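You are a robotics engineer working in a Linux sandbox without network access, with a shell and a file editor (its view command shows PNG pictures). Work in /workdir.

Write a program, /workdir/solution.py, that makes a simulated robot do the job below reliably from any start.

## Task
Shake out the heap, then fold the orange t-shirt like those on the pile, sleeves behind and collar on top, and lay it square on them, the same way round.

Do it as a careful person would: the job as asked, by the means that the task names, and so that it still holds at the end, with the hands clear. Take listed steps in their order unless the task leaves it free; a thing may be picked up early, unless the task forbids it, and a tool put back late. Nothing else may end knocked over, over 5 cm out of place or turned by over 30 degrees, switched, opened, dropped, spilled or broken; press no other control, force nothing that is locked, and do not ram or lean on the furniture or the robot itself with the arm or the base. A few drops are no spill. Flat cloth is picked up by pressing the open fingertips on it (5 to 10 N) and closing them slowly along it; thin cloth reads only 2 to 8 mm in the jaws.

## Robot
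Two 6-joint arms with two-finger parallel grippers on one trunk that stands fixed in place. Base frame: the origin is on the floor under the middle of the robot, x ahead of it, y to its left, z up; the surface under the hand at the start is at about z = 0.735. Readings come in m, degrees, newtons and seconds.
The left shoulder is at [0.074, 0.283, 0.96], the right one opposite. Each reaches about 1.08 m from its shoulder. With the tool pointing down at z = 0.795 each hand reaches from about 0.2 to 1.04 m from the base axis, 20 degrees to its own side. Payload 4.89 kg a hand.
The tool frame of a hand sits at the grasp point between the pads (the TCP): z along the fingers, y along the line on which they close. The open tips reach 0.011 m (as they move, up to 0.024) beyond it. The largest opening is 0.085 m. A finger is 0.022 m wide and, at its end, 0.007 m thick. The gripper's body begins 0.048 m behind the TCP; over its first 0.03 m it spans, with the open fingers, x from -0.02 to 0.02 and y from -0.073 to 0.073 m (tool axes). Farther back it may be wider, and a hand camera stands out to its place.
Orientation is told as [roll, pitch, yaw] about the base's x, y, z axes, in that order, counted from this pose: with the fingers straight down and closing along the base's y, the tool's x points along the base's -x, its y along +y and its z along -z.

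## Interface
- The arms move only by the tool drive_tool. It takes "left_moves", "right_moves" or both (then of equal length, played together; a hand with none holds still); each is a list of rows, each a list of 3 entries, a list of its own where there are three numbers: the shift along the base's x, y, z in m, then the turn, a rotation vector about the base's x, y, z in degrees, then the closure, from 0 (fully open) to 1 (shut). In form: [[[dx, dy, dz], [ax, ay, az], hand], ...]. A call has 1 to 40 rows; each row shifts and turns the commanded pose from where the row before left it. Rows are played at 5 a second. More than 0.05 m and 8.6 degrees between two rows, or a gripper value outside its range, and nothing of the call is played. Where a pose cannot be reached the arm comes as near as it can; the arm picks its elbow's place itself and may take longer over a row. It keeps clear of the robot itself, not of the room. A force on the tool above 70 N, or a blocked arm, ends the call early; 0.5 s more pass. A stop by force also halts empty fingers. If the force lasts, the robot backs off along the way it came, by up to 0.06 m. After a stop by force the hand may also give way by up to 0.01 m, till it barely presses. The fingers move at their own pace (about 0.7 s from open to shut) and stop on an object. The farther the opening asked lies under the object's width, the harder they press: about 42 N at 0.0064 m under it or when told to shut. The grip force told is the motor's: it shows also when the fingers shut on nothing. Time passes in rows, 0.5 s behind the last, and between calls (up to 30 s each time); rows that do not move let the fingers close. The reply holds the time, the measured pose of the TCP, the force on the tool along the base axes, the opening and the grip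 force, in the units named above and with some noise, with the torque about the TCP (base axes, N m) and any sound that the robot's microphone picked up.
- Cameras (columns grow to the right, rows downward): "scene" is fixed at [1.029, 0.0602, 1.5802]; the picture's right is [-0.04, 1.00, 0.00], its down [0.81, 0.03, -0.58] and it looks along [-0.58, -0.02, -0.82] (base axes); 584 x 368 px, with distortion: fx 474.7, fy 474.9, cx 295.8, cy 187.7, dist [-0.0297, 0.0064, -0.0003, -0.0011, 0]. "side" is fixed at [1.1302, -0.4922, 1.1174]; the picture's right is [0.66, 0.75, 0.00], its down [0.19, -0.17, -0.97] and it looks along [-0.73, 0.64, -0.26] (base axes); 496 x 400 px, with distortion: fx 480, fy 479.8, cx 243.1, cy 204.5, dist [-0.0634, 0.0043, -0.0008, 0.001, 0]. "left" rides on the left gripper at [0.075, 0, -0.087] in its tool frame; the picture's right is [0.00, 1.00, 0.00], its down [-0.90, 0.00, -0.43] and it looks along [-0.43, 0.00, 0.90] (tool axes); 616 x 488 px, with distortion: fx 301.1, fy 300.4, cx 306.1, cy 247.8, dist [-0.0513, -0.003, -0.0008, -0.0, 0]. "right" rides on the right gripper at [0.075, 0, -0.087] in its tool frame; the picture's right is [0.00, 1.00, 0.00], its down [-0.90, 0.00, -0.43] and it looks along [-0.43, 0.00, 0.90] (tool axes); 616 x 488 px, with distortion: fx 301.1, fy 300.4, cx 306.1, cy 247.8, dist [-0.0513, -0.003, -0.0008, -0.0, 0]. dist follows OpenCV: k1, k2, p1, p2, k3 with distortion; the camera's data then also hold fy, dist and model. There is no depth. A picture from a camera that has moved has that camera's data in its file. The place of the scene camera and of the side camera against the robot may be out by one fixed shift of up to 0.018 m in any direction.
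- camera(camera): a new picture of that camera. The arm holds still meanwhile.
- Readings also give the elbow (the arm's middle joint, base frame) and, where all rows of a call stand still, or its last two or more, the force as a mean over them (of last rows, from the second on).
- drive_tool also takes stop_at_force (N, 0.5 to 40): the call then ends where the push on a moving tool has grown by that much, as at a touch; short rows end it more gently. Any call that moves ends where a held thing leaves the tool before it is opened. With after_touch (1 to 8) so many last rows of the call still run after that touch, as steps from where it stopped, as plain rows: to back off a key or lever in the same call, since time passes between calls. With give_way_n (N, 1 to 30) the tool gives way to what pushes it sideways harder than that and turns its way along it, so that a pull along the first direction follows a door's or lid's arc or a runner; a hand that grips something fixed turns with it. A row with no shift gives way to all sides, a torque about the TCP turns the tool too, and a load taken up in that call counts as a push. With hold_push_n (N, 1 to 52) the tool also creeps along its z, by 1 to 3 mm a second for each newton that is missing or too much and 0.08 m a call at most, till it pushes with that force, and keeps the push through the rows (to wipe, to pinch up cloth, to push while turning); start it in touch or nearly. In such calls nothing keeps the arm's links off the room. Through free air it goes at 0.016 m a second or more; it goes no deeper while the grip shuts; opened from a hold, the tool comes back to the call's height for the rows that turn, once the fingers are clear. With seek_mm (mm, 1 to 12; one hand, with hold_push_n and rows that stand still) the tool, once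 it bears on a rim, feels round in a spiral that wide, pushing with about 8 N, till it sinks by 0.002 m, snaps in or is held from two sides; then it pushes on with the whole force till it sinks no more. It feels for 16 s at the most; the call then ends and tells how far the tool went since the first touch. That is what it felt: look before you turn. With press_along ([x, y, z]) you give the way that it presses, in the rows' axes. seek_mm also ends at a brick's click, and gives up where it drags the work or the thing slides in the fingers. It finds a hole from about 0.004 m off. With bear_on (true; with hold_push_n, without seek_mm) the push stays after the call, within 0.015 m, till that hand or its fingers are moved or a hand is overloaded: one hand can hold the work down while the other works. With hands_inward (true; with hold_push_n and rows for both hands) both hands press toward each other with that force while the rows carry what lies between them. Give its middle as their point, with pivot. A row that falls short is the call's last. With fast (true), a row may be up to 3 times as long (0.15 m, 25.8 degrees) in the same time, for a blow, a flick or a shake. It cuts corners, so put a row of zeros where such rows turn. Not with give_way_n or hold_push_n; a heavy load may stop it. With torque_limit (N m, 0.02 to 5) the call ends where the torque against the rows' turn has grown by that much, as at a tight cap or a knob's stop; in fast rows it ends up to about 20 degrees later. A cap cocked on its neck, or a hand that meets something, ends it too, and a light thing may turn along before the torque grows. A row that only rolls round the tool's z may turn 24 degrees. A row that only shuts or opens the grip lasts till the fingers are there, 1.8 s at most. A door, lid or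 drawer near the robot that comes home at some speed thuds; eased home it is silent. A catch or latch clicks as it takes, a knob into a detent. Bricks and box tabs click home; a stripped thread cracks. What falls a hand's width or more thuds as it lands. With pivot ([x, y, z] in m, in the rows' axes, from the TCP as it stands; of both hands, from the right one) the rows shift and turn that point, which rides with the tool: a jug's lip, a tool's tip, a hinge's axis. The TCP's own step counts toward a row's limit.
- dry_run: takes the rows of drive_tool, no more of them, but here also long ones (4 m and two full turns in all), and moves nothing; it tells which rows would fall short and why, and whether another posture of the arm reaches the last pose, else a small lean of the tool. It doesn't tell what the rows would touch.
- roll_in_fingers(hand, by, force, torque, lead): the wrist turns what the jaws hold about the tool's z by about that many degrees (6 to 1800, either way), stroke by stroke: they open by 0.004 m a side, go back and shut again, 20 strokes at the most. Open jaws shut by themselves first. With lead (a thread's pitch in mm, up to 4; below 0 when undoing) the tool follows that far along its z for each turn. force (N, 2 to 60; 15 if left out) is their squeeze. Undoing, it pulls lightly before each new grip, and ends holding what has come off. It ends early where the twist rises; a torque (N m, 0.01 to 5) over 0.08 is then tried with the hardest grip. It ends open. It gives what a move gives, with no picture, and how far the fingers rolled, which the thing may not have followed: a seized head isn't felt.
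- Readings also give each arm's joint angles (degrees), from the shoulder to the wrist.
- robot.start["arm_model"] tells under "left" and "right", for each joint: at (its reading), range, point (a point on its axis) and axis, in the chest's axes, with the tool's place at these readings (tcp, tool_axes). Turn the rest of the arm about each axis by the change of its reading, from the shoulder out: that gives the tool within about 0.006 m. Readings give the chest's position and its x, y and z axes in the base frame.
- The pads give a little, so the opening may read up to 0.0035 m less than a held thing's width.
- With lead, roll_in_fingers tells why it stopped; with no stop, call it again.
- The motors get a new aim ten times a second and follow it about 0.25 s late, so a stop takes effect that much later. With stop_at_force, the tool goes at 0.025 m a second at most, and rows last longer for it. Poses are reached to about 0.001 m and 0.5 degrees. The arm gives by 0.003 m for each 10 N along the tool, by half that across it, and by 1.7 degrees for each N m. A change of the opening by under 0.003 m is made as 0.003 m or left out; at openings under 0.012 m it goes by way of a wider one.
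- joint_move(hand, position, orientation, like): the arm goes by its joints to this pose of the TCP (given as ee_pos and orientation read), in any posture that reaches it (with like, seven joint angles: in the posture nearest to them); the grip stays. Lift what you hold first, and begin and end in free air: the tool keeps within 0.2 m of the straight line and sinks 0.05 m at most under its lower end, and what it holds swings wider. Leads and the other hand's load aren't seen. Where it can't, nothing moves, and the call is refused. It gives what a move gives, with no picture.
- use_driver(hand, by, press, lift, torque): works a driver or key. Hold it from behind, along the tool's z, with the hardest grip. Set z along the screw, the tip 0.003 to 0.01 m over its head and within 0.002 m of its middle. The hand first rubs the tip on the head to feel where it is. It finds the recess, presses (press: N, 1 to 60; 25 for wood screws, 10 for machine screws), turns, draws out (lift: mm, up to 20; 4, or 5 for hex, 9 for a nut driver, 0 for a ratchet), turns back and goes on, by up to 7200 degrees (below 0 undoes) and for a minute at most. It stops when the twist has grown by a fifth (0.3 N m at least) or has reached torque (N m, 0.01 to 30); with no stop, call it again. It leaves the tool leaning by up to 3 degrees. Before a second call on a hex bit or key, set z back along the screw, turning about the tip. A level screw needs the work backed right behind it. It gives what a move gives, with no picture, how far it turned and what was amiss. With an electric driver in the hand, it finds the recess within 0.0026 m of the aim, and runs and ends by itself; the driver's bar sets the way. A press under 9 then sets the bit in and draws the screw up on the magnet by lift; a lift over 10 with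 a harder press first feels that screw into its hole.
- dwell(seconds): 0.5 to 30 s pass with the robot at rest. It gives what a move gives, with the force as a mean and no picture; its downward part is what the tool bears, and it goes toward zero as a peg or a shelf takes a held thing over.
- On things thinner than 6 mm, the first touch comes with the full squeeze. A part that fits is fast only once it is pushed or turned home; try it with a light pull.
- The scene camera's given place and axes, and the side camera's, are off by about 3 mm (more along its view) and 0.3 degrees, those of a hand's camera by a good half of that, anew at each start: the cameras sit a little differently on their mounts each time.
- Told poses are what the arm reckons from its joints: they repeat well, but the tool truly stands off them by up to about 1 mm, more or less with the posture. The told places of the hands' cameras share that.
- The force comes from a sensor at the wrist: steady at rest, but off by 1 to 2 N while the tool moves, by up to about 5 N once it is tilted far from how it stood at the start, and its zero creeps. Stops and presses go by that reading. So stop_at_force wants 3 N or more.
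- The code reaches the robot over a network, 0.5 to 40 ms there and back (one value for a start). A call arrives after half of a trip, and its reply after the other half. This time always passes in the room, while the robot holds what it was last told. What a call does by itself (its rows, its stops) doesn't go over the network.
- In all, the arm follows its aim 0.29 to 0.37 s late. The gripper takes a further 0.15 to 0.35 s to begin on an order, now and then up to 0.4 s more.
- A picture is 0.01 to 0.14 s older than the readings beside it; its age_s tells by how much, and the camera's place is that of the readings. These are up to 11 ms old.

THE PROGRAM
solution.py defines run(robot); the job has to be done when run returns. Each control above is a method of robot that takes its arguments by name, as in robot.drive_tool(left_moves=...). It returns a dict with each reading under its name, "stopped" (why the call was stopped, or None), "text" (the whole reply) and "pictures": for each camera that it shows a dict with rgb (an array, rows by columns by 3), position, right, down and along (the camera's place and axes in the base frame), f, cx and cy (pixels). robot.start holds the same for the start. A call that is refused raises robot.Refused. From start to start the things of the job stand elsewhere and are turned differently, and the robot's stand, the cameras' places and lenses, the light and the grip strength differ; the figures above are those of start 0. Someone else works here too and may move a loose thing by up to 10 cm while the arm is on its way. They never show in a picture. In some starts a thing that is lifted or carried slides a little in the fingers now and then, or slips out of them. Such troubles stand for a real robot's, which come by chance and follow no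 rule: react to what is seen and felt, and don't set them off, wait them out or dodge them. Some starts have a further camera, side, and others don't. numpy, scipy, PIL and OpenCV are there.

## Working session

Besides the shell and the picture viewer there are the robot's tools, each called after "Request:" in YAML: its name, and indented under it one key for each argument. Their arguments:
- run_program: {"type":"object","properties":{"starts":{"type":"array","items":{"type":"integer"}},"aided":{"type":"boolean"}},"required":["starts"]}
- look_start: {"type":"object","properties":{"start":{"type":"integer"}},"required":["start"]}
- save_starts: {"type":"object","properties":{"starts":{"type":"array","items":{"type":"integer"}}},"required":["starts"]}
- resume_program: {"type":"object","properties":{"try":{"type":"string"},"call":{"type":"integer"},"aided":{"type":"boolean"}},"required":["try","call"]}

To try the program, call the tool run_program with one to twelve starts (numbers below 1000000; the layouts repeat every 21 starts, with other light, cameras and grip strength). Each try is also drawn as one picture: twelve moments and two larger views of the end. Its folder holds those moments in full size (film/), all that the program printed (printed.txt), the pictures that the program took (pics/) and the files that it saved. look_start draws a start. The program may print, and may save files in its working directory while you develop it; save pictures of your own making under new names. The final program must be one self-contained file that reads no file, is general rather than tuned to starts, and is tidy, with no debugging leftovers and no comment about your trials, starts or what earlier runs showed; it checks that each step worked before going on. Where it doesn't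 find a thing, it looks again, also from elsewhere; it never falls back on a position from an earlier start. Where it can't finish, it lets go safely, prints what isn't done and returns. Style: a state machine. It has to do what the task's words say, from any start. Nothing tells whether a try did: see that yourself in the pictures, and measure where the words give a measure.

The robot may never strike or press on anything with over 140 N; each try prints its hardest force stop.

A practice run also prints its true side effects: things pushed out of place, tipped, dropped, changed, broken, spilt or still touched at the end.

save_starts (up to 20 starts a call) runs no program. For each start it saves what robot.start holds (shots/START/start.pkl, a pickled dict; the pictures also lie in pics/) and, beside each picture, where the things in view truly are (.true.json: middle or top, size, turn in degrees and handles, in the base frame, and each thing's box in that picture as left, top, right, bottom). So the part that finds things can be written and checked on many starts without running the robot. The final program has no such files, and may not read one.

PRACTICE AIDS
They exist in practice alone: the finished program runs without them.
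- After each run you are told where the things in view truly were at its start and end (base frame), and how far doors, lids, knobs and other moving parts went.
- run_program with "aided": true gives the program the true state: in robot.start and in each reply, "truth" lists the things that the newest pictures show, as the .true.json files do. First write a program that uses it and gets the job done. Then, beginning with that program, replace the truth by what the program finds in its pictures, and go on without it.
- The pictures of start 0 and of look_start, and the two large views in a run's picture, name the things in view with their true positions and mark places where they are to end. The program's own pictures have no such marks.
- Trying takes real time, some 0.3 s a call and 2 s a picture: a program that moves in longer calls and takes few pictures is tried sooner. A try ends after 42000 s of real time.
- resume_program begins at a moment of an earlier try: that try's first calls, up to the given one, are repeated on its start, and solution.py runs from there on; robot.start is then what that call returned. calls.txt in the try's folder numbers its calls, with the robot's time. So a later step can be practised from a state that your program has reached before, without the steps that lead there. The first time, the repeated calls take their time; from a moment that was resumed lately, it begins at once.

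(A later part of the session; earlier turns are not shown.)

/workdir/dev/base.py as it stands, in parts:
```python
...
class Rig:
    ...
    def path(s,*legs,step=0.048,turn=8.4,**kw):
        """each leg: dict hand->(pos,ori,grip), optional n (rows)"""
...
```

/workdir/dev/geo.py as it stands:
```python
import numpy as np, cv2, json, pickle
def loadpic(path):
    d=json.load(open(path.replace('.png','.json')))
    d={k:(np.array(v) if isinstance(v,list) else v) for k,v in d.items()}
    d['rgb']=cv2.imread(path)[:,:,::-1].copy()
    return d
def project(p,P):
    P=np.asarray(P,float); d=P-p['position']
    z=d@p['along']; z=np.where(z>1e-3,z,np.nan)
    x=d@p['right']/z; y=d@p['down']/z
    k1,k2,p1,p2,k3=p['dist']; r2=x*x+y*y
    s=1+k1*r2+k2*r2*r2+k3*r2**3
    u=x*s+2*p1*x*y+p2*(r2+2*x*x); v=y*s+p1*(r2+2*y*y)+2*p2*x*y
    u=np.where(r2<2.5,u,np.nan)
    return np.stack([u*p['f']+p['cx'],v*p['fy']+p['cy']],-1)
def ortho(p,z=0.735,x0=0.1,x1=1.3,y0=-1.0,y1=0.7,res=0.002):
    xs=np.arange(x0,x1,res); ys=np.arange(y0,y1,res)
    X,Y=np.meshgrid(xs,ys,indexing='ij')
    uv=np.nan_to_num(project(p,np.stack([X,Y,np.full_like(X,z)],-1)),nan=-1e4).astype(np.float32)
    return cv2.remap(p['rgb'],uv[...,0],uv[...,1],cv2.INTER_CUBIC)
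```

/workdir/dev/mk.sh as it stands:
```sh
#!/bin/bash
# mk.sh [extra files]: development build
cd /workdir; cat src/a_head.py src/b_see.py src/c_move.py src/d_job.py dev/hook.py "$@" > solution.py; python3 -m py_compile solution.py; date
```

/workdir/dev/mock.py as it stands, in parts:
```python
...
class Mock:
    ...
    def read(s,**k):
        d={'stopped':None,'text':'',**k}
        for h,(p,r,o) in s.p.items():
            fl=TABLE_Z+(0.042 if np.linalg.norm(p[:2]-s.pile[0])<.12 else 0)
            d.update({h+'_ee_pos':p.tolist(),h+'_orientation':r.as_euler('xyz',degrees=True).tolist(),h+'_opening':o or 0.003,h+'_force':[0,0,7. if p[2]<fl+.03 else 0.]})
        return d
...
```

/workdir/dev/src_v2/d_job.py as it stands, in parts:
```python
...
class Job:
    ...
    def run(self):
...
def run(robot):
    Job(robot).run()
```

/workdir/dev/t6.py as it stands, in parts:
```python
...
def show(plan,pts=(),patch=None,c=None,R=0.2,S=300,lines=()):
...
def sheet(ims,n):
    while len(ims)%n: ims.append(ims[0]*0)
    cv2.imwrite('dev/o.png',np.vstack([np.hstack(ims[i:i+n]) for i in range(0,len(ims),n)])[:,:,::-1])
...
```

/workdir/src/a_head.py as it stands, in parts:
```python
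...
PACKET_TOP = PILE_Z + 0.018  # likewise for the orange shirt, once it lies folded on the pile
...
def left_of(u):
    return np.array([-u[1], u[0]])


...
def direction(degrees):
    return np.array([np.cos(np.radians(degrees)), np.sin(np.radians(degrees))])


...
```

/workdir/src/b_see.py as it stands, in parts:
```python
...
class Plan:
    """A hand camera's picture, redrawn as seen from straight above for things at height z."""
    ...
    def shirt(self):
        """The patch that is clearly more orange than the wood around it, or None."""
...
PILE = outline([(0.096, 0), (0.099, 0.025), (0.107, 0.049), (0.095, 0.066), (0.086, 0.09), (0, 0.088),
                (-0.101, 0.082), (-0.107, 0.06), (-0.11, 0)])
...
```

```bash
cd /workdir && sed -n 421,1000p src/d_job.py
```

```text
        self.pile_home = self.pile_home or pile
        turn = np.clip(15 - heading(pile.u), -35, 35)
        chord = direction(heading(pile.v) + turn / 2)
        goal = pile.origin + chord * max(self.shirt.outline[:, 1].min() - 0.22 - pile.origin[1], 0.04) / chord[1]
        self.slide_pile(goal, direction(heading(pile.u) + turn))
        self.find_pile(goal)
        return State.INSPECT

    def stack(self):
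        """Lift the strip by its middle so that it hangs in two, and lay it on the pile, collar up."""
        fit, arms = self.fit, self.arms
        middle = np.mean([self.shirt.rim(fit.near(0, 0) - 0.222 * fit.u, SIDE[hand] * fit.v) for hand in HANDS], axis=0)

        def lift(tilts):
            return [self.doubled(middle + 0.01 * fit.u, fit.u, 0.1, tilts), self.doubled(middle, fit.u, 0.29, tilts)]

        def plan(posture):
            outs = [SIDE[hand] * fit.v for hand in HANDS]
            pinches = [arms.pinch(hand, middle + GRIP_SPAN / 2 * out, heading(-out), 0.06, 0.0005, -tilt * out)
                       for hand, out, tilt in zip(HANDS, outs, posture[1])]
            return pinches, lift(posture[1]) + self.lay(posture, 0.012)

        try:
            posture = self.pick(plan, LAY_POSTURES)
        except OutOfReach:
            return State.FETCH_PILE
        tilts = posture[1]
        arms.go(*lift(tilts))
        for _ in range(4):
            arms.go(self.lay(posture)[0], Leg(rows=2))
            if not self.follow_pile():
                break
            posture = arms.choose(lambda each: self.lay(each, 0.012), sorted(LAY_POSTURES, key=lambda each: distance(each[1], tilts)))
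        legs = self.lay(posture)
        arms.go(*legs[:-2])
        arms.holding = []
        self.where = self.pile.origin
        arms.go(*legs[-2:])
        return State.PAT

    def pat(self):
        """Press down the fold by which the shirt was held."""
        pile, arms = self.pile, self.arms

        def above(height):
            return {"right": arms.pose("right", pile.at(-0.098, 0), PILE_Z - TABLE_Z + height, turned(heading(pile.u)),
                                       leans_along(pile.u, 50))}

        self.travel(above(0.11))
        arms.go(Leg(above(-0.003), step=0.025), Leg(rows=2), Leg(above(0.11)))
        return State.INSPECT

    def return_pile(self):
        """Slide the pile back to where it stood, and follow it by the outline of what lies on top."""
        home = self.pile_home
        thing, z = (Plan.shirt, PACKET_TOP) if self.shirt_on_pile() else (Plan.pile, PILE_TOP)
        top = self.find(thing, self.pile.origin, 0.5, z).shape(self.pile.origin, self.pile.u)
        self.slide_pile(home.origin, home.u)
        self.pile = Fit(self.find(thing, home.origin, 0.5, z), top, home.origin, home.u)
        note("returned", self.pile.origin - home.origin, heading(self.pile.u) - heading(home.u), self.pile.error)
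        if thing is Plan.shirt:
            self.where = self.pile.origin
        if abs((self.pile.origin - home.origin) @ self.pile.v) < 0.02:
            self.pile_home = None
        return State.INSPECT

    def check(self):
        """Measure the folded shirt against the pile under it."""
        self.shirt = packet = self.find(Plan.shirt, self.pile.origin, 0.5, PACKET_TOP)
        shape, half = packet.shape(self.pile.origin, self.pile.u), np.array([FOLDED_LENGTH, FOLDED_WIDTH]) / 2
        low, high = np.percentile(shape[:, :2], [0.5, 99.5], axis=0)
        misfit = np.abs([low + half, high - half, high - low - 2 * half]).max()
        sides = [(shape[:, :2] @ out)[shape[:, 2:] @ out > 0.7] for out in (-X, Y, -Y)]
        sticks_out = max(np.percentile(side, 98) - np.median(side) for side in sides)
        note("packet", np.c_[low, high].ravel(), high - low, "fill", packet.area / np.prod(high - low), "misfit", misfit, "out", sticks_out, packet.print_spot(), packet.plan.pile())
        self.stacked = bool(misfit < 0.025 and sticks_out < 0.02 and packet.area > 0.78 * np.prod(high - low)
                            and packet.print_spot() is not None and not packet.plan.pile())
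        return State.FINISH if self.stacked else State.TAKE_BACK

    def take_back(self):
        """Lift the shirt off the pile with one hand, and lay it out to begin again."""
        shirt, arms = self.shirt, self.arms
        inner = GRID[morph(shirt.mask, cv2.MORPH_ERODE, 0.012)]
        inner = inner[self.on_pile(inner, -0.025)]
        if not len(inner):
            return State.SHAKE_OUT
        spot = inner[np.argmax(inner @ (self.pile.u + self.pile.v))]
        self.travel({})
        p = arms.pinch("right", spot, heading(self.pile.u), 0.04, PILE_Z - TABLE_Z + 0.002)
        arms.go(*approach([p]))
        arms.take([p])
        self.lay_out(p)
        return State.INSPECT

    def lay_out(self, p):
        """Hang the shirt from one hand and draw it along the lane, so that it comes to lie long."""
        arms, slant = self.arms, np.array([-0.18, 0.12 * SIDE[p.hand]])
        arms.holding = [p]
        self.where = np.array([self.hem_x + 0.26, self.lane_y])
        stops = ((arms.tip(p.hand)[:2], 0.35), (self.where, 0.55), (self.where - slant, 0.46), (self.where + slant, 0.03))
        arms.go(*(Leg({p.hand: arms.pose(p.hand, spot, height, turned(np.clip(p.yaw, -90, 90)))}) for spot, height in stops))
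        arms.release()

    def put_down(self):
        """Lay down whatever is held: back where it was taken if that is near, else out in the lane."""
        arms = self.arms
        pinches, arms.holding = arms.holding, []
        held = [p for p in pinches if arms.has_cloth(p.hand)]
        if held and max(distance(arms.aim[p.hand][0], p.place) for p in held) > 0.25:
            free = other(held[0].hand)
            arms.go(Leg(arms.shifted([free], 0), opening=0.04, rows=2))
            arms.go(Leg({free: arms.pose(free, arms.tip(free)[:2], max(arms.tip(free)[2] - TABLE_Z, 0.2), arms.aim[free][1])}),
                    self.parked(free))
            self.lay_out(held[0])
        elif pinches:
            arms.go(replace(over(pinches, 0.015), opening=None))
            arms.holding = pinches
            arms.release()

    def recover(self):
        self.put_down()
        return State.INSPECT if self.lane_y is not None else State.SURVEY

    def finish(self):
        """Let go, put the pile back if it was fetched, and take the hands away."""
        self.put_down()
        if self.pile_home:
            self.return_pile()
        self.travel({})
        return State.END


def run(robot):
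    Job(robot).run()
```

```bash
cd /workdir && dev/mk.sh && cat dev/piles.py && cat dev/lg.sh && cat dev/pk.py && cat dev/xs.py
```

```text
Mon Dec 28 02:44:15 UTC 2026
PILES=[(0, 0.527, -0.364, 4), (1, 0.414, -0.33, 22), (2, 0.358, -0.414, 8), (3, 0.452, -0.362, 5), (4, 0.433, -0.364, 17), (5, 0.441, -0.456, -27), (6, 0.371, -0.345, 16), (7, 0.591, -0.693, -14), (8, 0.534, -0.225, 13), (9, 0.527, -0.263, -11), (10, 0.616, -0.439, 6), (11, 0.409, -0.495, 24), (12, 0.439, -0.522, 25), (13, 0.418, -0.387, 24), (14, 0.411, -0.433, -32), (15, 0.509, -0.371, -11), (16, 0.383, -0.368, 33), (17, 0.346, -0.361, -4), (18, 0.488, -0.445, 9), (19, 0.451, -0.432, 7)]
#!/bin/bash
# lg.sh run_dir: condensed log
grep -v "truth\|^ #\|   dry" /workdir/runs/$1/log.txt | sed 's/np.float64//g; s/array//g' | awk '/^(LOCATE_PILE|FOLD_LEFT|FOLD_RIGHT) area/{l=$0; next} {if(l){print "     " l; l=""} print}' | cut -c1-${2:-170} | awk '/^==/{printf "%s ", $2; next} {print}'
# pk.py run...: strip and packet plan views, plus side/scene views of the hang and the lay
exec(open('dev/t6.py').read().split("if __name__")[0])
import re,json
ims=[]
for r in sys.argv[1:]:
    log=open(f'runs/{r}/log.txt').read()
    m=re.findall(r'^pile \[\s*(\S+)\s+(\S+?)\s*\] (\S+)',log[:log.index('== CHECK')],re.M)
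    o=np.array([float(m[-1][0]),float(m[-1][1])]); u=direction(float(m[-1][2])) if m else None
    fs=sorted(glob.glob(f'runs/{r}/pics/*.png')); J=[json.load(open(f[:-3]+'json')) for f in fs]
    k=[i for i,f in enumerate(fs) if f.endswith('right.png') and J[i]['position'][2]>1.2 and abs(J[i]['position'][1]-o[1])<0.03 and i>25][0]
    pl=Plan(loadpic(fs[k]),PILE_Z+0.018)
    ims.append(show(pl,c=o,R=0.16,S=400,lines=[o+PILE[:,:2]@np.vstack([u,left_of(u)])]))
    for f in [f for f in fs[k-8:k] if 'scene' in f][-2:]+[f for f in fs[k-8:k] if 'left' in f][-1:]:
        p=loadpic(f)
        if 'left' in f: ims.append(cv2.resize(p['rgb'][60:360,156:456],(400,400))); continue
        from geo import project
        c=project(p,[*(o+0.05*u),0.86]).astype(int); im=cv2.copyMakeBorder(p['rgb'],200,200,200,200,0)[c[1]+100:c[1]+300,c[0]+100:c[0]+300]
        ims.append(cv2.resize(im,(400,400),interpolation=cv2.INTER_CUBIC))
sheet(ims,4)
# xs.py run ox oy ang: crops of all pictures of an experiment run around the cloth, and the last plan view
exec(open('dev/t6.py').read().split("if __name__")[0])
import json
from geo import project
r=sys.argv[1]; o=np.array([float(sys.argv[2]),float(sys.argv[3])]); u=direction(float(sys.argv[4])); sel=sys.argv[5] if len(sys.argv)>5 else None
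fs=sorted(glob.glob(f'runs/{r}/pics/*.png'))
if sel: fs=[f for f in fs if int(f.split('/')[-1][:3]) in eval(sel)]
ims=[]; S=380
for f in fs:
    p=loadpic(f); n=f.split('/')[-1][:-4]
    if 'left' in n or 'right' in n:
        if p['position'][2]>1.18 and p['along'][2]<-0.9:
            near=np.linalg.norm(p['position'][:2]-o)<0.15
            pl=Plan(p,PILE_Z+0.018 if near else 0.745); s=pl.shirt()
            im=show(pl,c=o if near or not s else s.centre,R=0.16 if near else 0.25,S=S,lines=[o+PILE[:,:2]@np.vstack([u,left_of(u)])])
        else: im=cv2.resize(p['rgb'][20:400,116:496],(S,S))
    else:
        a=np.log(p['rgb']+4.); m=((a[...,0]-a[...,2])>0.85)&(p['rgb'][...,0]>130)
        try:
            t=[t for t in json.load(open(f[:-3]+'true.json'))['things'] if 'orange' in t['name']][0]; b=t['box']
        except Exception:
            m=largest(morph(m,cv2.MORPH_OPEN,0.004)); ys,xs=np.nonzero(m); b=[xs.min(),ys.min(),xs.max(),ys.max()] if len(xs) else [0,0,400,400]
        cx,cy=(b[0]+b[2])//2,(b[1]+b[3])//2; h=int(max(b[2]-b[0],b[3]-b[1],120)*0.62)
        im=cv2.resize(cv2.copyMakeBorder(p['rgb'],400,400,400,400,0)[cy+400-h:cy+400+h,cx+400-h:cx+400+h],(S,S),interpolation=cv2.INTER_CUBIC)
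    im=im.copy(); cv2.putText(im,n,(4,16),0,0.55,(255,255,255),1); ims.append(im)
sheet(ims,4)
```

Request:
run_program:
  starts: [7,8,10,1,17,11]
  aided: true

```text
start 7: the program ran to its end; ended at 198 s after 163 calls; force stops 0; side effects: none; picture: runs/022_start7/film.png
truly, at the start (base frame, m): orange t-shirt middle [0.791, -0.29, 0.767], its own corners (two of the hem, then the upper outer ends) [[0.798, -0.211, 0.736], [0.795, -0.284, 0.736], [0.686, -0.325, 0.736], [0.875, -0.248, 0.736]], the middle of its top edge [0.756, -0.37, 0.74], 21% lying open; folded blue t-shirt middle [0.591, -0.693, 0.766], turned -104.0 degrees; folded grey t-shirt middle [0.59, -0.701, 0.745], turned -105.0 degrees
truly, at the end (base frame, m): orange t-shirt middle [0.558, -0.702, 0.795], its own corners (two of the hem, then the upper outer ends) [[0.645, -0.676, 0.781], [0.591, -0.773, 0.778], [0.626, -0.717, 0.785], [0.587, -0.693, 0.797]], the middle of its top edge [0.67, -0.747, 0.778], 29% lying open; folded grey t-shirt middle [0.586, -0.677, 0.745], turned -103.0 degrees
The shirt lies folded on the pile.

start 8: the program ran to its end; ended at 134 s after 111 calls; force stops 0; side effects: none; picture: runs/022_start8/film.png
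truly, at the start (base frame, m): orange t-shirt middle [0.726, 0.048, 0.767], its own corners (two of the hem, then the upper outer ends) [[0.725, 0.127, 0.736], [0.73, 0.054, 0.736], [0.626, 0.002, 0.736], [0.805, 0.1, 0.736]], the middle of its top edge [0.7, -0.035, 0.74], 20% lying open; folded blue t-shirt middle [0.534, -0.225, 0.766], turned -77.0 degrees; folded grey t-shirt middle [0.538, -0.223, 0.745], turned -79.0 degrees
truly, at the end (base frame, m): orange t-shirt middle [0.514, -0.229, 0.792], its own corners (two of the hem, then the upper outer ends) [[0.588, -0.171, 0.779], [0.587, -0.261, 0.781], [0.554, -0.208, 0.783], [0.563, -0.242, 0.792]], the middle of its top edge [0.632, -0.194, 0.778], 28% lying open; folded blue t-shirt middle [0.534, -0.225, 0.766], turned -77.0 degrees; folded grey t-shirt middle [0.538, -0.223, 0.745], turned -79.0 degrees
The shirt lies folded on the pile.

start 10: the program ran to its end; ended at 130 s after 114 calls; force stops 0; side effects: none; picture: runs/022_start10/film.png
truly, at the start (base frame, m): orange t-shirt middle [0.759, -0.094, 0.767], its own corners (two of the hem, then the upper outer ends) [[0.723, -0.024, 0.736], [0.759, -0.086, 0.736], [0.688, -0.179, 0.736], [0.807, -0.013, 0.736]], the middle of its top edge [0.772, -0.18, 0.74], 21% lying open; folded blue t-shirt middle [0.616, -0.439, 0.766], turned -84.0 degrees; folded grey t-shirt middle [0.621, -0.439, 0.745], turned -85.0 degrees
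truly, at the end (base frame, m): orange t-shirt middle [0.598, -0.442, 0.792], its own corners (two of the hem, then the upper outer ends) [[0.675, -0.377, 0.779], [0.664, -0.489, 0.779], [0.632, -0.444, 0.785], [0.634, -0.416, 0.783]], the middle of its top edge [0.723, -0.42, 0.778], 30% lying open; folded blue t-shirt middle [0.616, -0.439, 0.766], turned -84.0 degrees; folded grey t-shirt middle [0.621, -0.439, 0.745], turned -85.0 degrees
The shirt lies folded on the pile.

start 1: the program ran to its end; ended at 132 s after 112 calls; force stops 0; side effects: none; picture: runs/022_start1/film.png
truly, at the start (base frame, m): orange t-shirt middle [0.569, -0.038, 0.767], its own corners (two of the hem, then the upper outer ends) [[0.541, 0.036, 0.736], [0.57, -0.031, 0.736], [0.49, -0.115, 0.736], [0.626, 0.037, 0.736]], the middle of its top edge [0.572, -0.125, 0.74], 21% lying open; folded blue t-shirt middle [0.414, -0.33, 0.766], turned -68.0 degrees; folded grey t-shirt middle [0.417, -0.334, 0.745], turned -70.0 degrees
truly, at the end (base frame, m): orange t-shirt middle [0.394, -0.336, 0.791], its own corners (two of the hem, then the upper outer ends) [[0.462, -0.258, 0.781], [0.492, -0.352, 0.782], [0.437, -0.322, 0.79], [0.417, -0.294, 0.789]], the middle of its top edge [0.493, -0.283, 0.778], 27% lying open; folded blue t-shirt middle [0.414, -0.33, 0.766], turned -68.0 degrees; folded grey t-shirt middle [0.417, -0.334, 0.745], turned -70.0 degrees
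The shirt lies folded on the pile.

start 17: the program ran to its end; ended at 131 s after 140 calls; force stops 0; side effects: none; picture: runs/022_start17/film.png
truly, at the start (base frame, m): orange t-shirt middle [0.581, 0.082, 0.767], its own corners (two of the hem, then the upper outer ends) [[0.567, 0.16, 0.736], [0.583, 0.089, 0.736], [0.488, 0.022, 0.736], [0.651, 0.145, 0.736]], the middle of its top edge [0.568, -0.004, 0.74], 20% lying open; folded blue t-shirt middle [0.346, -0.361, 0.766], turned -94.0 degrees; folded grey t-shirt middle [0.347, -0.369, 0.745], turned -95.0 degrees
truly, at the end (base frame, m): orange t-shirt middle [0.321, -0.368, 0.793], its own corners (two of the hem, then the upper outer ends) [[0.414, -0.324, 0.783], [0.378, -0.428, 0.781], [0.382, -0.324, 0.798], [0.361, -0.383, 0.793]], the middle of its top edge [0.436, -0.374, 0.778], 28% lying open; folded blue t-shirt middle [0.346, -0.361, 0.766], turned -94.0 degrees; folded grey t-shirt middle [0.347, -0.369, 0.745], turned -95.0 degrees
The shirt lies folded on the pile.

start 11: the program ran to its end; ended at 131 s after 121 calls; force stops 0; side effects: none; picture: runs/022_start11/film.png
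truly, at the start (base frame, m): orange t-shirt middle [0.563, -0.116, 0.767], its own corners (two of the hem, then the upper outer ends) [[0.573, -0.037, 0.736], [0.567, -0.11, 0.736], [0.456, -0.146, 0.736], [0.648, -0.076, 0.736]], the middle of its top edge [0.525, -0.194, 0.74], 20% lying open; folded blue t-shirt middle [0.409, -0.495, 0.766], turned -66.0 degrees; folded grey t-shirt middle [0.412, -0.501, 0.745], turned -67.0 degrees
truly, at the end (base frame, m): orange t-shirt middle [0.395, -0.499, 0.793], its own corners (two of the hem, then the upper outer ends) [[0.445, -0.435, 0.78], [0.469, -0.511, 0.781], [0.421, -0.47, 0.787], [0.419, -0.468, 0.782]], the middle of its top edge [0.505, -0.45, 0.778], 28% lying open; folded blue t-shirt middle [0.409, -0.495, 0.766], turned -66.0 degrees; folded grey t-shirt middle [0.412, -0.501, 0.745], turned -67.0 degrees
The shirt lies folded on the pile.
```

```bash
cd /workdir && for s in 7 8 10 1 17 11; do echo "--- $s"; dev/lg.sh 022_start$s 220; echo; done
```

```text
--- 7
SURVEY pile [ 0.592 -0.693] -13.4943 0.0011
edges 0.39 0.23 -0.955 lane 0.425 -0.03 pile [ 0.592 -0.693] -13.4943
INSPECT      FOLD_RIGHT area 0.0292 error 0.014 [ 0.815 -0.115] 44.7244 print None [-0.258 -0.024 -0.196 -0.018]
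SHAKE_OUT PULL_NEARER option 0 0
INSPECT      FOLD_RIGHT area 0.0395 error 0.0126 [ 0.725 -0.211] -146.7473 print None [-0.163  0.009 -0.195  0.147]
SHAKE_OUT option (0, 0) 0
span 0.4812
INSPECT      FOLD_RIGHT area 0.1108 error 0.0118 [ 0.904 -0.038] -1.8612 print [ 0.738 -0.03 ] [-0.437 -0.106 -0.254  0.24 ]
SPREAD option False 0
INSPECT      FOLD_RIGHT area 0.1397 error 0.0037 [ 0.864 -0.043] -1.5237 print [ 0.691 -0.03 ] [-0.44  -0.006 -0.236  0.194]
FOLD_RIGHT option (35, 'right') 0
INSPECT      FOLD_LEFT area 0.1013 error 0.0045 [ 0.861 -0.073] -0.8388 print [ 0.695 -0.08 ] [-0.437 -0.001 -0.086  0.214]
FOLD_LEFT option (35, 'left') 0
INSPECT      LOCATE_PILE area 0.0715 error 0.0033 [ 0.866 -0.071] -2.3318 print [ 0.703 -0.08 ] [-0.439  0.003 -0.091  0.09 ]
LOCATE_PILE pile [ 0.592 -0.693] -13.4483 0.0011
STACK FETCH_PILE pile [ 0.596 -0.387] 13.5146 0.001
INSPECT      LOCATE_PILE area 0.0715 error 0.0032 [ 0.866 -0.071] -2.3512 print [ 0.703 -0.08 ] [-0.439  0.003 -0.091  0.09 ]
LOCATE_PILE pile [ 0.596 -0.387] 13.5237 0.0011
STACK option (0, (12, 12)) 0
follow [(([0.017, 0.005]), (-0.6), (0.0044)), (([-0.001,  0.003]), (0.0), (0.0014))]
PAT INSPECT RETURN_PILE returned [0.003 0.027] -1.9088 0.0012
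INSPECT RETURN_PILE returned [-0.014 -0.014] -3.1322 0.0012
INSPECT CHECK packet [-0.116  0.112 -0.098  0.105] [0.228 0.202] fill 0.8533 misfit 0.0131 out 0.0141 [ 0.516 -0.705] None
FINISH 
--- 8
SURVEY edges 0.284 0.574 -0.6105 lane 0.34 0.161 pile [ 0.531 -0.225] 13.1369
INSPECT      FOLD_RIGHT area 0.0292 error 0.0143 [0.374 0.026] -163.2691 print None [-0.463 -0.218 -0.011  0.172]
SHAKE_OUT option (0, 0) 0
span 0.4931
INSPECT      FOLD_RIGHT area 0.1023 error 0.0134 [0.888 0.185] 6.0563 print None [-0.437 -0.123 -0.246  0.246]
SPREAD option False 0
INSPECT      FOLD_RIGHT area 0.1434 error 0.0039 [0.778 0.161] -0.0923 print [0.609 0.166] [-0.437 -0.001 -0.24   0.208]
FOLD_RIGHT option (35, 'left') 0
INSPECT      FOLD_LEFT area 0.1057 error 0.0042 [0.773 0.127] 1.1804 print [0.605 0.122] [-0.439 -0.001 -0.089  0.225]
FOLD_LEFT option (35, 'left') 0
INSPECT      LOCATE_PILE area 0.0699 error 0.0028 [0.771 0.134] 0.6951 print [0.603 0.136] [-0.437 -0.001 -0.086  0.086]
LOCATE_PILE pile [ 0.533 -0.223] 13.5346 0.0011
STACK option (0, (12, 12)) 0
follow [(([ 0.002, -0.003]), (-0.3), (0.0011)), (([ 0.002, -0.001]), (-0.2), (0.0014))]
PAT INSPECT CHECK packet [-0.121  0.113 -0.1    0.093] [0.234 0.192] fill 0.8653 misfit 0.0068 out 0.011 [ 0.481 -0.23 ] None
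FINISH 
--- 10
SURVEY pile [ 0.614 -0.44 ] 7.2081 0.001
edges 0.384 0.426 -0.7618 lane 0.419 0.0 pile [ 0.614 -0.44 ] 7.2081
INSPECT      FOLD_RIGHT area 0.0295 error 0.0141 [ 0.84 -0.01] 7.4777 print None [-0.193 -0.003 -0.187  0.038]
SHAKE_OUT option (0, 0) 0
span 0.4412
INSPECT      FOLD_RIGHT area 0.0902 error 0.0152 [ 0.941 -0.008] -5.3707 print None [-0.438 -0.138 -0.245  0.212]
SPREAD option False 0
INSPECT      FOLD_RIGHT area 0.1353 error 0.0049 [ 0.854 -0.011] -0.8814 print [0.681 0.   ] [-0.438 -0.002 -0.181  0.196]
FOLD_RIGHT option (35, 'right') 0
INSPECT      FOLD_LEFT area 0.1063 error 0.0034 [ 0.849 -0.049] -0.2363 print [ 0.683 -0.046] [-0.438 -0.001 -0.094  0.206]
FOLD_LEFT option (35, 'left') 0
INSPECT      LOCATE_PILE area 0.0711 error 0.0026 [ 0.848 -0.046] -1.5109 print [ 0.686 -0.032] [-0.437 -0.    -0.088  0.089]
LOCATE_PILE pile [ 0.614 -0.44 ] 7.2419 0.001
STACK option (0, (28, 8)) 0
follow [(([0.006, 0.002]), (-0.2), (0.0041)), (([ 0.006, -0.001]), (0.0), (0.001))]
PAT INSPECT CHECK packet [-0.122  0.118 -0.1    0.101] [0.24  0.201] fill 0.8473 misfit 0.0118 out 0.0108 [ 0.562 -0.439] None
FINISH 
--- 1
SURVEY edges 0.236 0.474 -0.7149 lane 0.34 0.063 pile [ 0.414 -0.331] 22.1499
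INSPECT      FOLD_RIGHT area 0.029 error 0.0133 [0.66 0.04] 2.2082 print None [-0.195 -0.003 -0.19   0.033]
SHAKE_OUT option (0, 0) 0
span 0.4917
INSPECT      FOLD_RIGHT area 0.1068 error 0.013 [0.872 0.072] 2.9253 print [0.701 0.067] [-0.437 -0.123 -0.245  0.243]
SPREAD option False 0
INSPECT      FOLD_RIGHT area 0.1458 error 0.0046 [0.779 0.074] 1.3625 print [0.61  0.074] [-0.439 -0.001 -0.244  0.23 ]
FOLD_RIGHT option (35, 'right') 0
INSPECT      FOLD_LEFT area 0.1077 error 0.0036 [0.774 0.044] 3.44 print [0.606 0.033] [-0.439 -0.002 -0.089  0.233]
FOLD_LEFT option (35, 'left') 0
INSPECT      LOCATE_PILE area 0.0709 error 0.0031 [0.775 0.051] 2.9164 print [0.608 0.045] [-0.44   0.004 -0.087  0.09 ]
LOCATE_PILE pile [ 0.414 -0.33 ] 22.2897 0.0013
STACK option (0, (12, 12)) 0
follow [(([-0.   ,  0.001]), (-0.5), (0.0011)), (([-0.001,  0.002]), (-0.3), (0.0016))]
PAT INSPECT CHECK packet [-0.121  0.106 -0.095  0.097] [0.227 0.192] fill 0.8469 misfit 0.0083 out 0.0092 [ 0.357 -0.346] None
FINISH 
--- 17
SURVEY edges 0.184 0.528 -0.6655 lane 0.34 0.007 pile [ 0.344 -0.363] -3.1152
INSPECT      FOLD_RIGHT area 0.0296 error 0.0138 [0.686 0.139] -8.8283 print None [-0.196 -0.003 -0.188  0.038]
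SHAKE_OUT option (0, 0) 0
span 0.4914
INSPECT      FOLD_RIGHT area 0.1071 error 0.0131 [0.878 0.03 ] 4.6837 print [0.71 0.02] [-0.437 -0.121 -0.249  0.244]
SPREAD option False 0
INSPECT      FOLD_RIGHT area 0.1418 error 0.0039 [0.777 0.008] 0.3843 print [0.608 0.012] [-0.438 -0.003 -0.238  0.199]
FOLD_RIGHT option (35, 'right') 0
INSPECT      FOLD_LEFT area 0.1041 error 0.0044 [ 0.772 -0.03 ] 1.6002 print [ 0.604 -0.037] [-0.437 -0.001 -0.087  0.22 ]
FOLD_LEFT option (35, 'left') 0
INSPECT      LOCATE_PILE area 0.0689 error 0.0037 [ 0.773 -0.02 ] 1.728 print [ 0.606 -0.025] [-0.439 -0.001 -0.087  0.086]
LOCATE_PILE pile [ 0.344 -0.362] -3.231 0.0016
STACK option (-32, (12, 12)) 0
follow [(([0.001, 0.001]), (-0.3), (0.0012)), (([ 0.003, -0.002]), (-0.1), (0.0018))]
PAT INSPECT CHECK packet [-0.128  0.106 -0.103  0.09 ] [0.234 0.193] fill 0.8419 misfit 0.0132 out 0.0077 [ 0.284 -0.363] None
FINISH 
--- 11
SURVEY edges 0.184 0.428 -0.7576 lane 0.34 0.0 pile [ 0.407 -0.494] 24.8702
INSPECT      FOLD_RIGHT area 0.0293 error 0.0148 [ 0.212 -0.132] -162.6261 print None [-0.458 -0.208 -0.003  0.169]
SHAKE_OUT option (0, 0) 0
span 0.494
INSPECT      FOLD_RIGHT area 0.098 error 0.0157 [ 0.889 -0.029] -1.2703 print None [-0.436 -0.133 -0.242  0.246]
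SPREAD option False 0
INSPECT      FOLD_RIGHT area 0.1347 error 0.0046 [0.778 0.003] 0.8945 print [0.607 0.005] [-0.437 -0.    -0.185  0.196]
FOLD_RIGHT option (35, 'right') 0
INSPECT      FOLD_LEFT area 0.1044 error 0.0044 [ 0.774 -0.027] 2.1347 print [ 0.605 -0.033] [-0.438 -0.    -0.089  0.215]
FOLD_LEFT option (35, 'left') 0
INSPECT      LOCATE_PILE area 0.0697 error 0.0036 [ 0.774 -0.016] 2.3532 print [ 0.609 -0.022] [-0.438  0.003 -0.087  0.089]
LOCATE_PILE pile [ 0.406 -0.494] 24.8667 0.0011
STACK option (-16, (20, 12)) 0
follow [(([0.001, 0.   ]), (-0.2), (0.0012)), (([ 0.002, -0.001]), (-0.2), (0.0014))]
PAT INSPECT CHECK packet [-0.12   0.12  -0.098  0.097] [0.24  0.195] fill 0.8438 misfit 0.0111 out 0.0085 [ 0.361 -0.512] None
FINISH 
```

View /workdir/runs/022_start8/film.png

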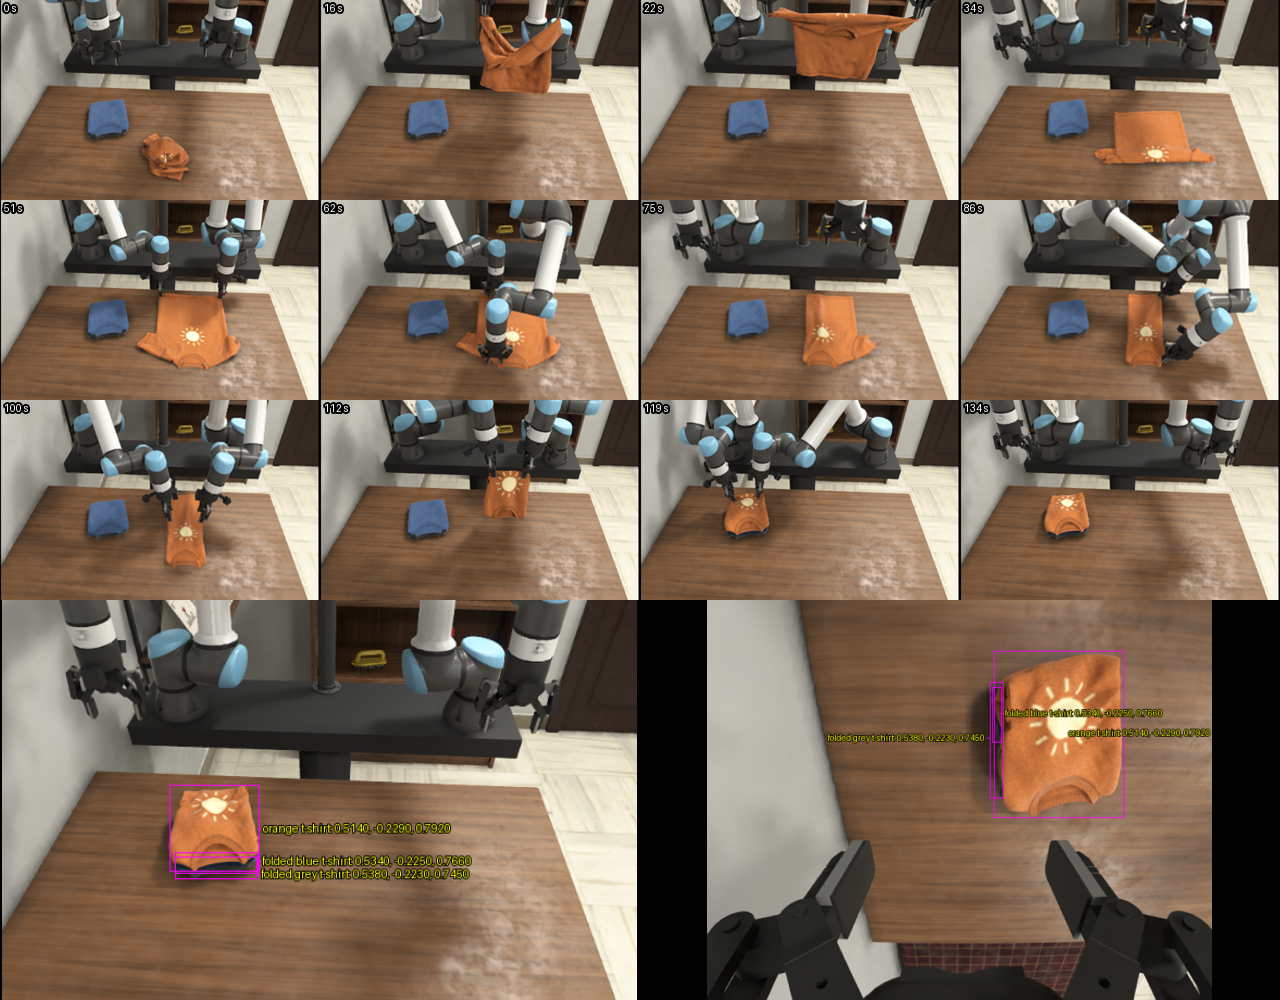

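```bash
cd /workdir && cat dev/t6.py | head -60; ls runs/022_start8 runs/022_start8/film runs/022_start8/pics | head -120; grep -h truth runs/022_start8/log.txt | tail -3
```

```text
import sys,glob,time; sys.path.insert(0,'dev')
from geo import loadpic
exec(open('src/a_head.py').read()+open('src/b_see.py').read())
def show(plan,pts=(),patch=None,c=None,R=0.2,S=300,lines=()):
    im=plan.rgb.copy(); im[~plan.seen]*=0.5; im=im.astype(np.uint8)
    c=patch.centre if c is None else c
    k=S/(2*R); M=np.array([[CELL*k,0,(ORIGIN[1]-c[1]+R)*k],[0,CELL*k,(ORIGIN[0]-c[0]+R)*k]])
    im=cv2.warpAffine(im,M,(S,S),flags=cv2.INTER_CUBIC); px=lambda p:(int(round((p[1]-c[1]+R)*k)),int(round((p[0]-c[0]+R)*k)))
    if patch is not None:
        for p in patch.outline[::2]: cv2.circle(im,px(p),0,(0,255,0),-1)
    for l in lines: cv2.polylines(im,[np.array([px(p) for p in l])],True,(255,255,0),1)
    for p,col in pts: cv2.circle(im,px(p),2,col,-1)
    return im
def sheet(ims,n):
    while len(ims)%n: ims.append(ims[0]*0)
    cv2.imwrite('dev/o.png',np.vstack([np.hstack(ims[i:i+n]) for i in range(0,len(ims),n)])[:,:,::-1])
if __name__=='__main__':
  ims=[]
  for s in range(21,31):
    fs=sorted(glob.glob(f'runs/009_start{s}/pics/*.png')); t=time.time()
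    L=Plan(loadpic(fs[-4]),TABLE_Z); R=Plan(loadpic(fs[-3]),TABLE_Z)
    print(s,R.edge(0,(-0.5,-0.05),(0.55,0.12)),L.edge(0,(-0.2,0.15),(0.55,0.12)),L.edge(1,(0.42,0.8),(0.1,0.75)),[None if p is None else (p.centre.round(3),round(p.area,4),p.whole) for p in (L.shirt(),R.shirt())])
    pl=Plan(loadpic(fs[-1])); p=pl.shirt()
    tr=[l for l in open(f'runs/009_start{s}/printed.txt') if l.startswith('cam')][-1]; tr=eval(tr[tr.index('{'):])
    a=np.array(tr['own_corners'][2][:2]); b=np.array(tr['own_corners'][3][:2]); u=unit(b-a); v=left_of(u)
    ims.append(show(pl,[(q,(0,255,255)) for q in p.corners()]+[(a,(255,0,0)),(b,(255,0,0)),(a-0.01*u-0.012*v,(0,0,255)),(b+0.014*u,(0,0,255))],p,R=0.17,S=340))
  print(time.time()-t)
  sheet(ims,5)
runs/022_start8:
calls.txt
film
film.png
log.txt
pics
printed.txt
solution.py

runs/022_start8/film:
00_0s.png
01_16s.png
02_22s.png
03_34s.png
04_51s.png
05_62s.png
06_75s.png
07_86s.png
08_100s.png
09_112s.png
10_119s.png
11_134s.png

runs/022_start8/pics:
000_left.json
000_left.png
000_right.json
000_right.png
000_scene.json
000_scene.png
000_side.json
000_side.png
003_left.json
003_left.png
004_right.json
004_right.png
005_right.json
005_right.png
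008_left.json
008_left.png
012_left.json
012_left.png
013_right.json
013_right.png
018_side.json
018_side.png
019_scene.json
019_scene.png
022_side.json
022_side.png
023_scene.json
023_scene.png
025_side.json
025_side.png
026_scene.json
026_scene.png
028_side.json
028_side.png
029_scene.json
029_scene.png
034_left.json
034_left.png
037_left.json
037_left.png
038_right.json
038_right.png
045_side.json
045_side.png
046_scene.json
046_scene.png
051_left.json
051_left.png
054_left.json
054_left.png
055_right.json
055_right.png
063_side.json
063_side.png
064_scene.json
064_scene.png
069_left.json
069_left.png
072_left.json
072_left.png
073_right.json
073_right.png
080_side.json
080_side.png
081_scene.json
081_scene.png
087_left.json
087_left.png
090_right.json
090_right.png
094_left.json
094_left.png
095_right.json
095_right.png
100_side.json
100_side.png
101_scene.json
101_scene.png
103_side.json
103_side.png
104_scene.json
104_scene.png
106_side.json
106_side.png
107_scene.json
107_scene.png
108_left.json
108_left.png
109_right.json
109_right.png
111_side.json
111_side.png
112_scene.json
112_scene.png
120_right.json
120_right.png
   truth {'top_z': 1.04, 'own_corners': [[0.625, -0.164, 0.824], [0.637, -0.242, 0.826], [0.635, -0.181, 0.861], [0.651, -0.223, 0.89]], 'lies_open': 0.1, 'neck': [0.671, -0.185, 0.822]}
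   truth {'top_z': 0.82, 'own_corners': [[0.588, -0.171, 0.779], [0.587, -0.261, 0.781], [0.554, -0.208, 0.783], [0.563, -0.242, 0.792]], 'lies_open': 0.28, 'neck': [0.632, -0.194, 0.778]}
   truth {'top_z': 0.82, 'own_corners': [[0.588, -0.171, 0.779], [0.587, -0.261, 0.781], [0.554, -0.208, 0.783], [0.563, -0.242, 0.792]], 'lies_open': 0.28, 'neck': [0.632, -0.194, 0.778]}
```

```bash
cd /workdir && cat > dev/fin.py <<'EOF'
# fin.py run...: for each run the last plan view of the packet (pile outline in yellow), and the last scene/side crops
exec(open('dev/t6.py').read().split("if __name__")[0])
import re,json,os
from geo import project
ims=[]; S=int(os.environ.get('S',330))
for r in sys.argv[1:]:
    fs=sorted(glob.glob(f'runs/{r}/pics/*.png')); J=[json.load(open(f[:-3]+'json')) for f in fs]
    hand=[f for f in fs if f.endswith(('right.png','left.png'))][-1]
    pl=Plan(loadpic(hand),PACKET_TOP); s=pl.shirt()
    lines=[]; o=s.centre
    if os.path.exists(f'runs/{r}/log.txt'):
        log=open(f'runs/{r}/log.txt').read()
        m=re.findall(r'^at \[\s*(\S+)\s+(\S+?)\s*\] (\S+)',log,re.M) or re.findall(r'^pile \[\s*(\S+)\s+(\S+?)\s*\] (\S+)',log,re.M)
        p=np.array([float(m[-1][0]),float(m[-1][1])]); u=direction(float(m[-1][2]))
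        if np.linalg.norm(p-o)<0.05: lines=[p+PILE[:,:2]@np.vstack([u,left_of(u)])]
    im=show(pl,c=o,R=0.16,S=S,lines=lines); cv2.putText(im,r,(4,16),0,0.55,(255,255,255),1); ims.append(im)
    for cam in ('scene','side'):
        c=[f for f in fs if cam in f]
        if not c: ims.append(im*0); continue
        p=loadpic(c[-1]); q=project(p,[*o,0.78]).astype(int); h=int(0.17*p['f']/np.linalg.norm(p['position']-[*o,0.78]))
        big=cv2.copyMakeBorder(p['rgb'],600,600,600,600,0); q=np.clip(q,-300,900)
        ims.append(cv2.resize(big[q[1]+600-h:q[1]+600+h,q[0]+600-h:q[0]+600+h],(S,S),interpolation=cv2.INTER_CUBIC))
sheet(ims,6 if len(ims)>9 else 3)
EOF
S=300 python3 dev/fin.py 022_start{7,8,10,1,17,11}
```

```text
(no output)
```

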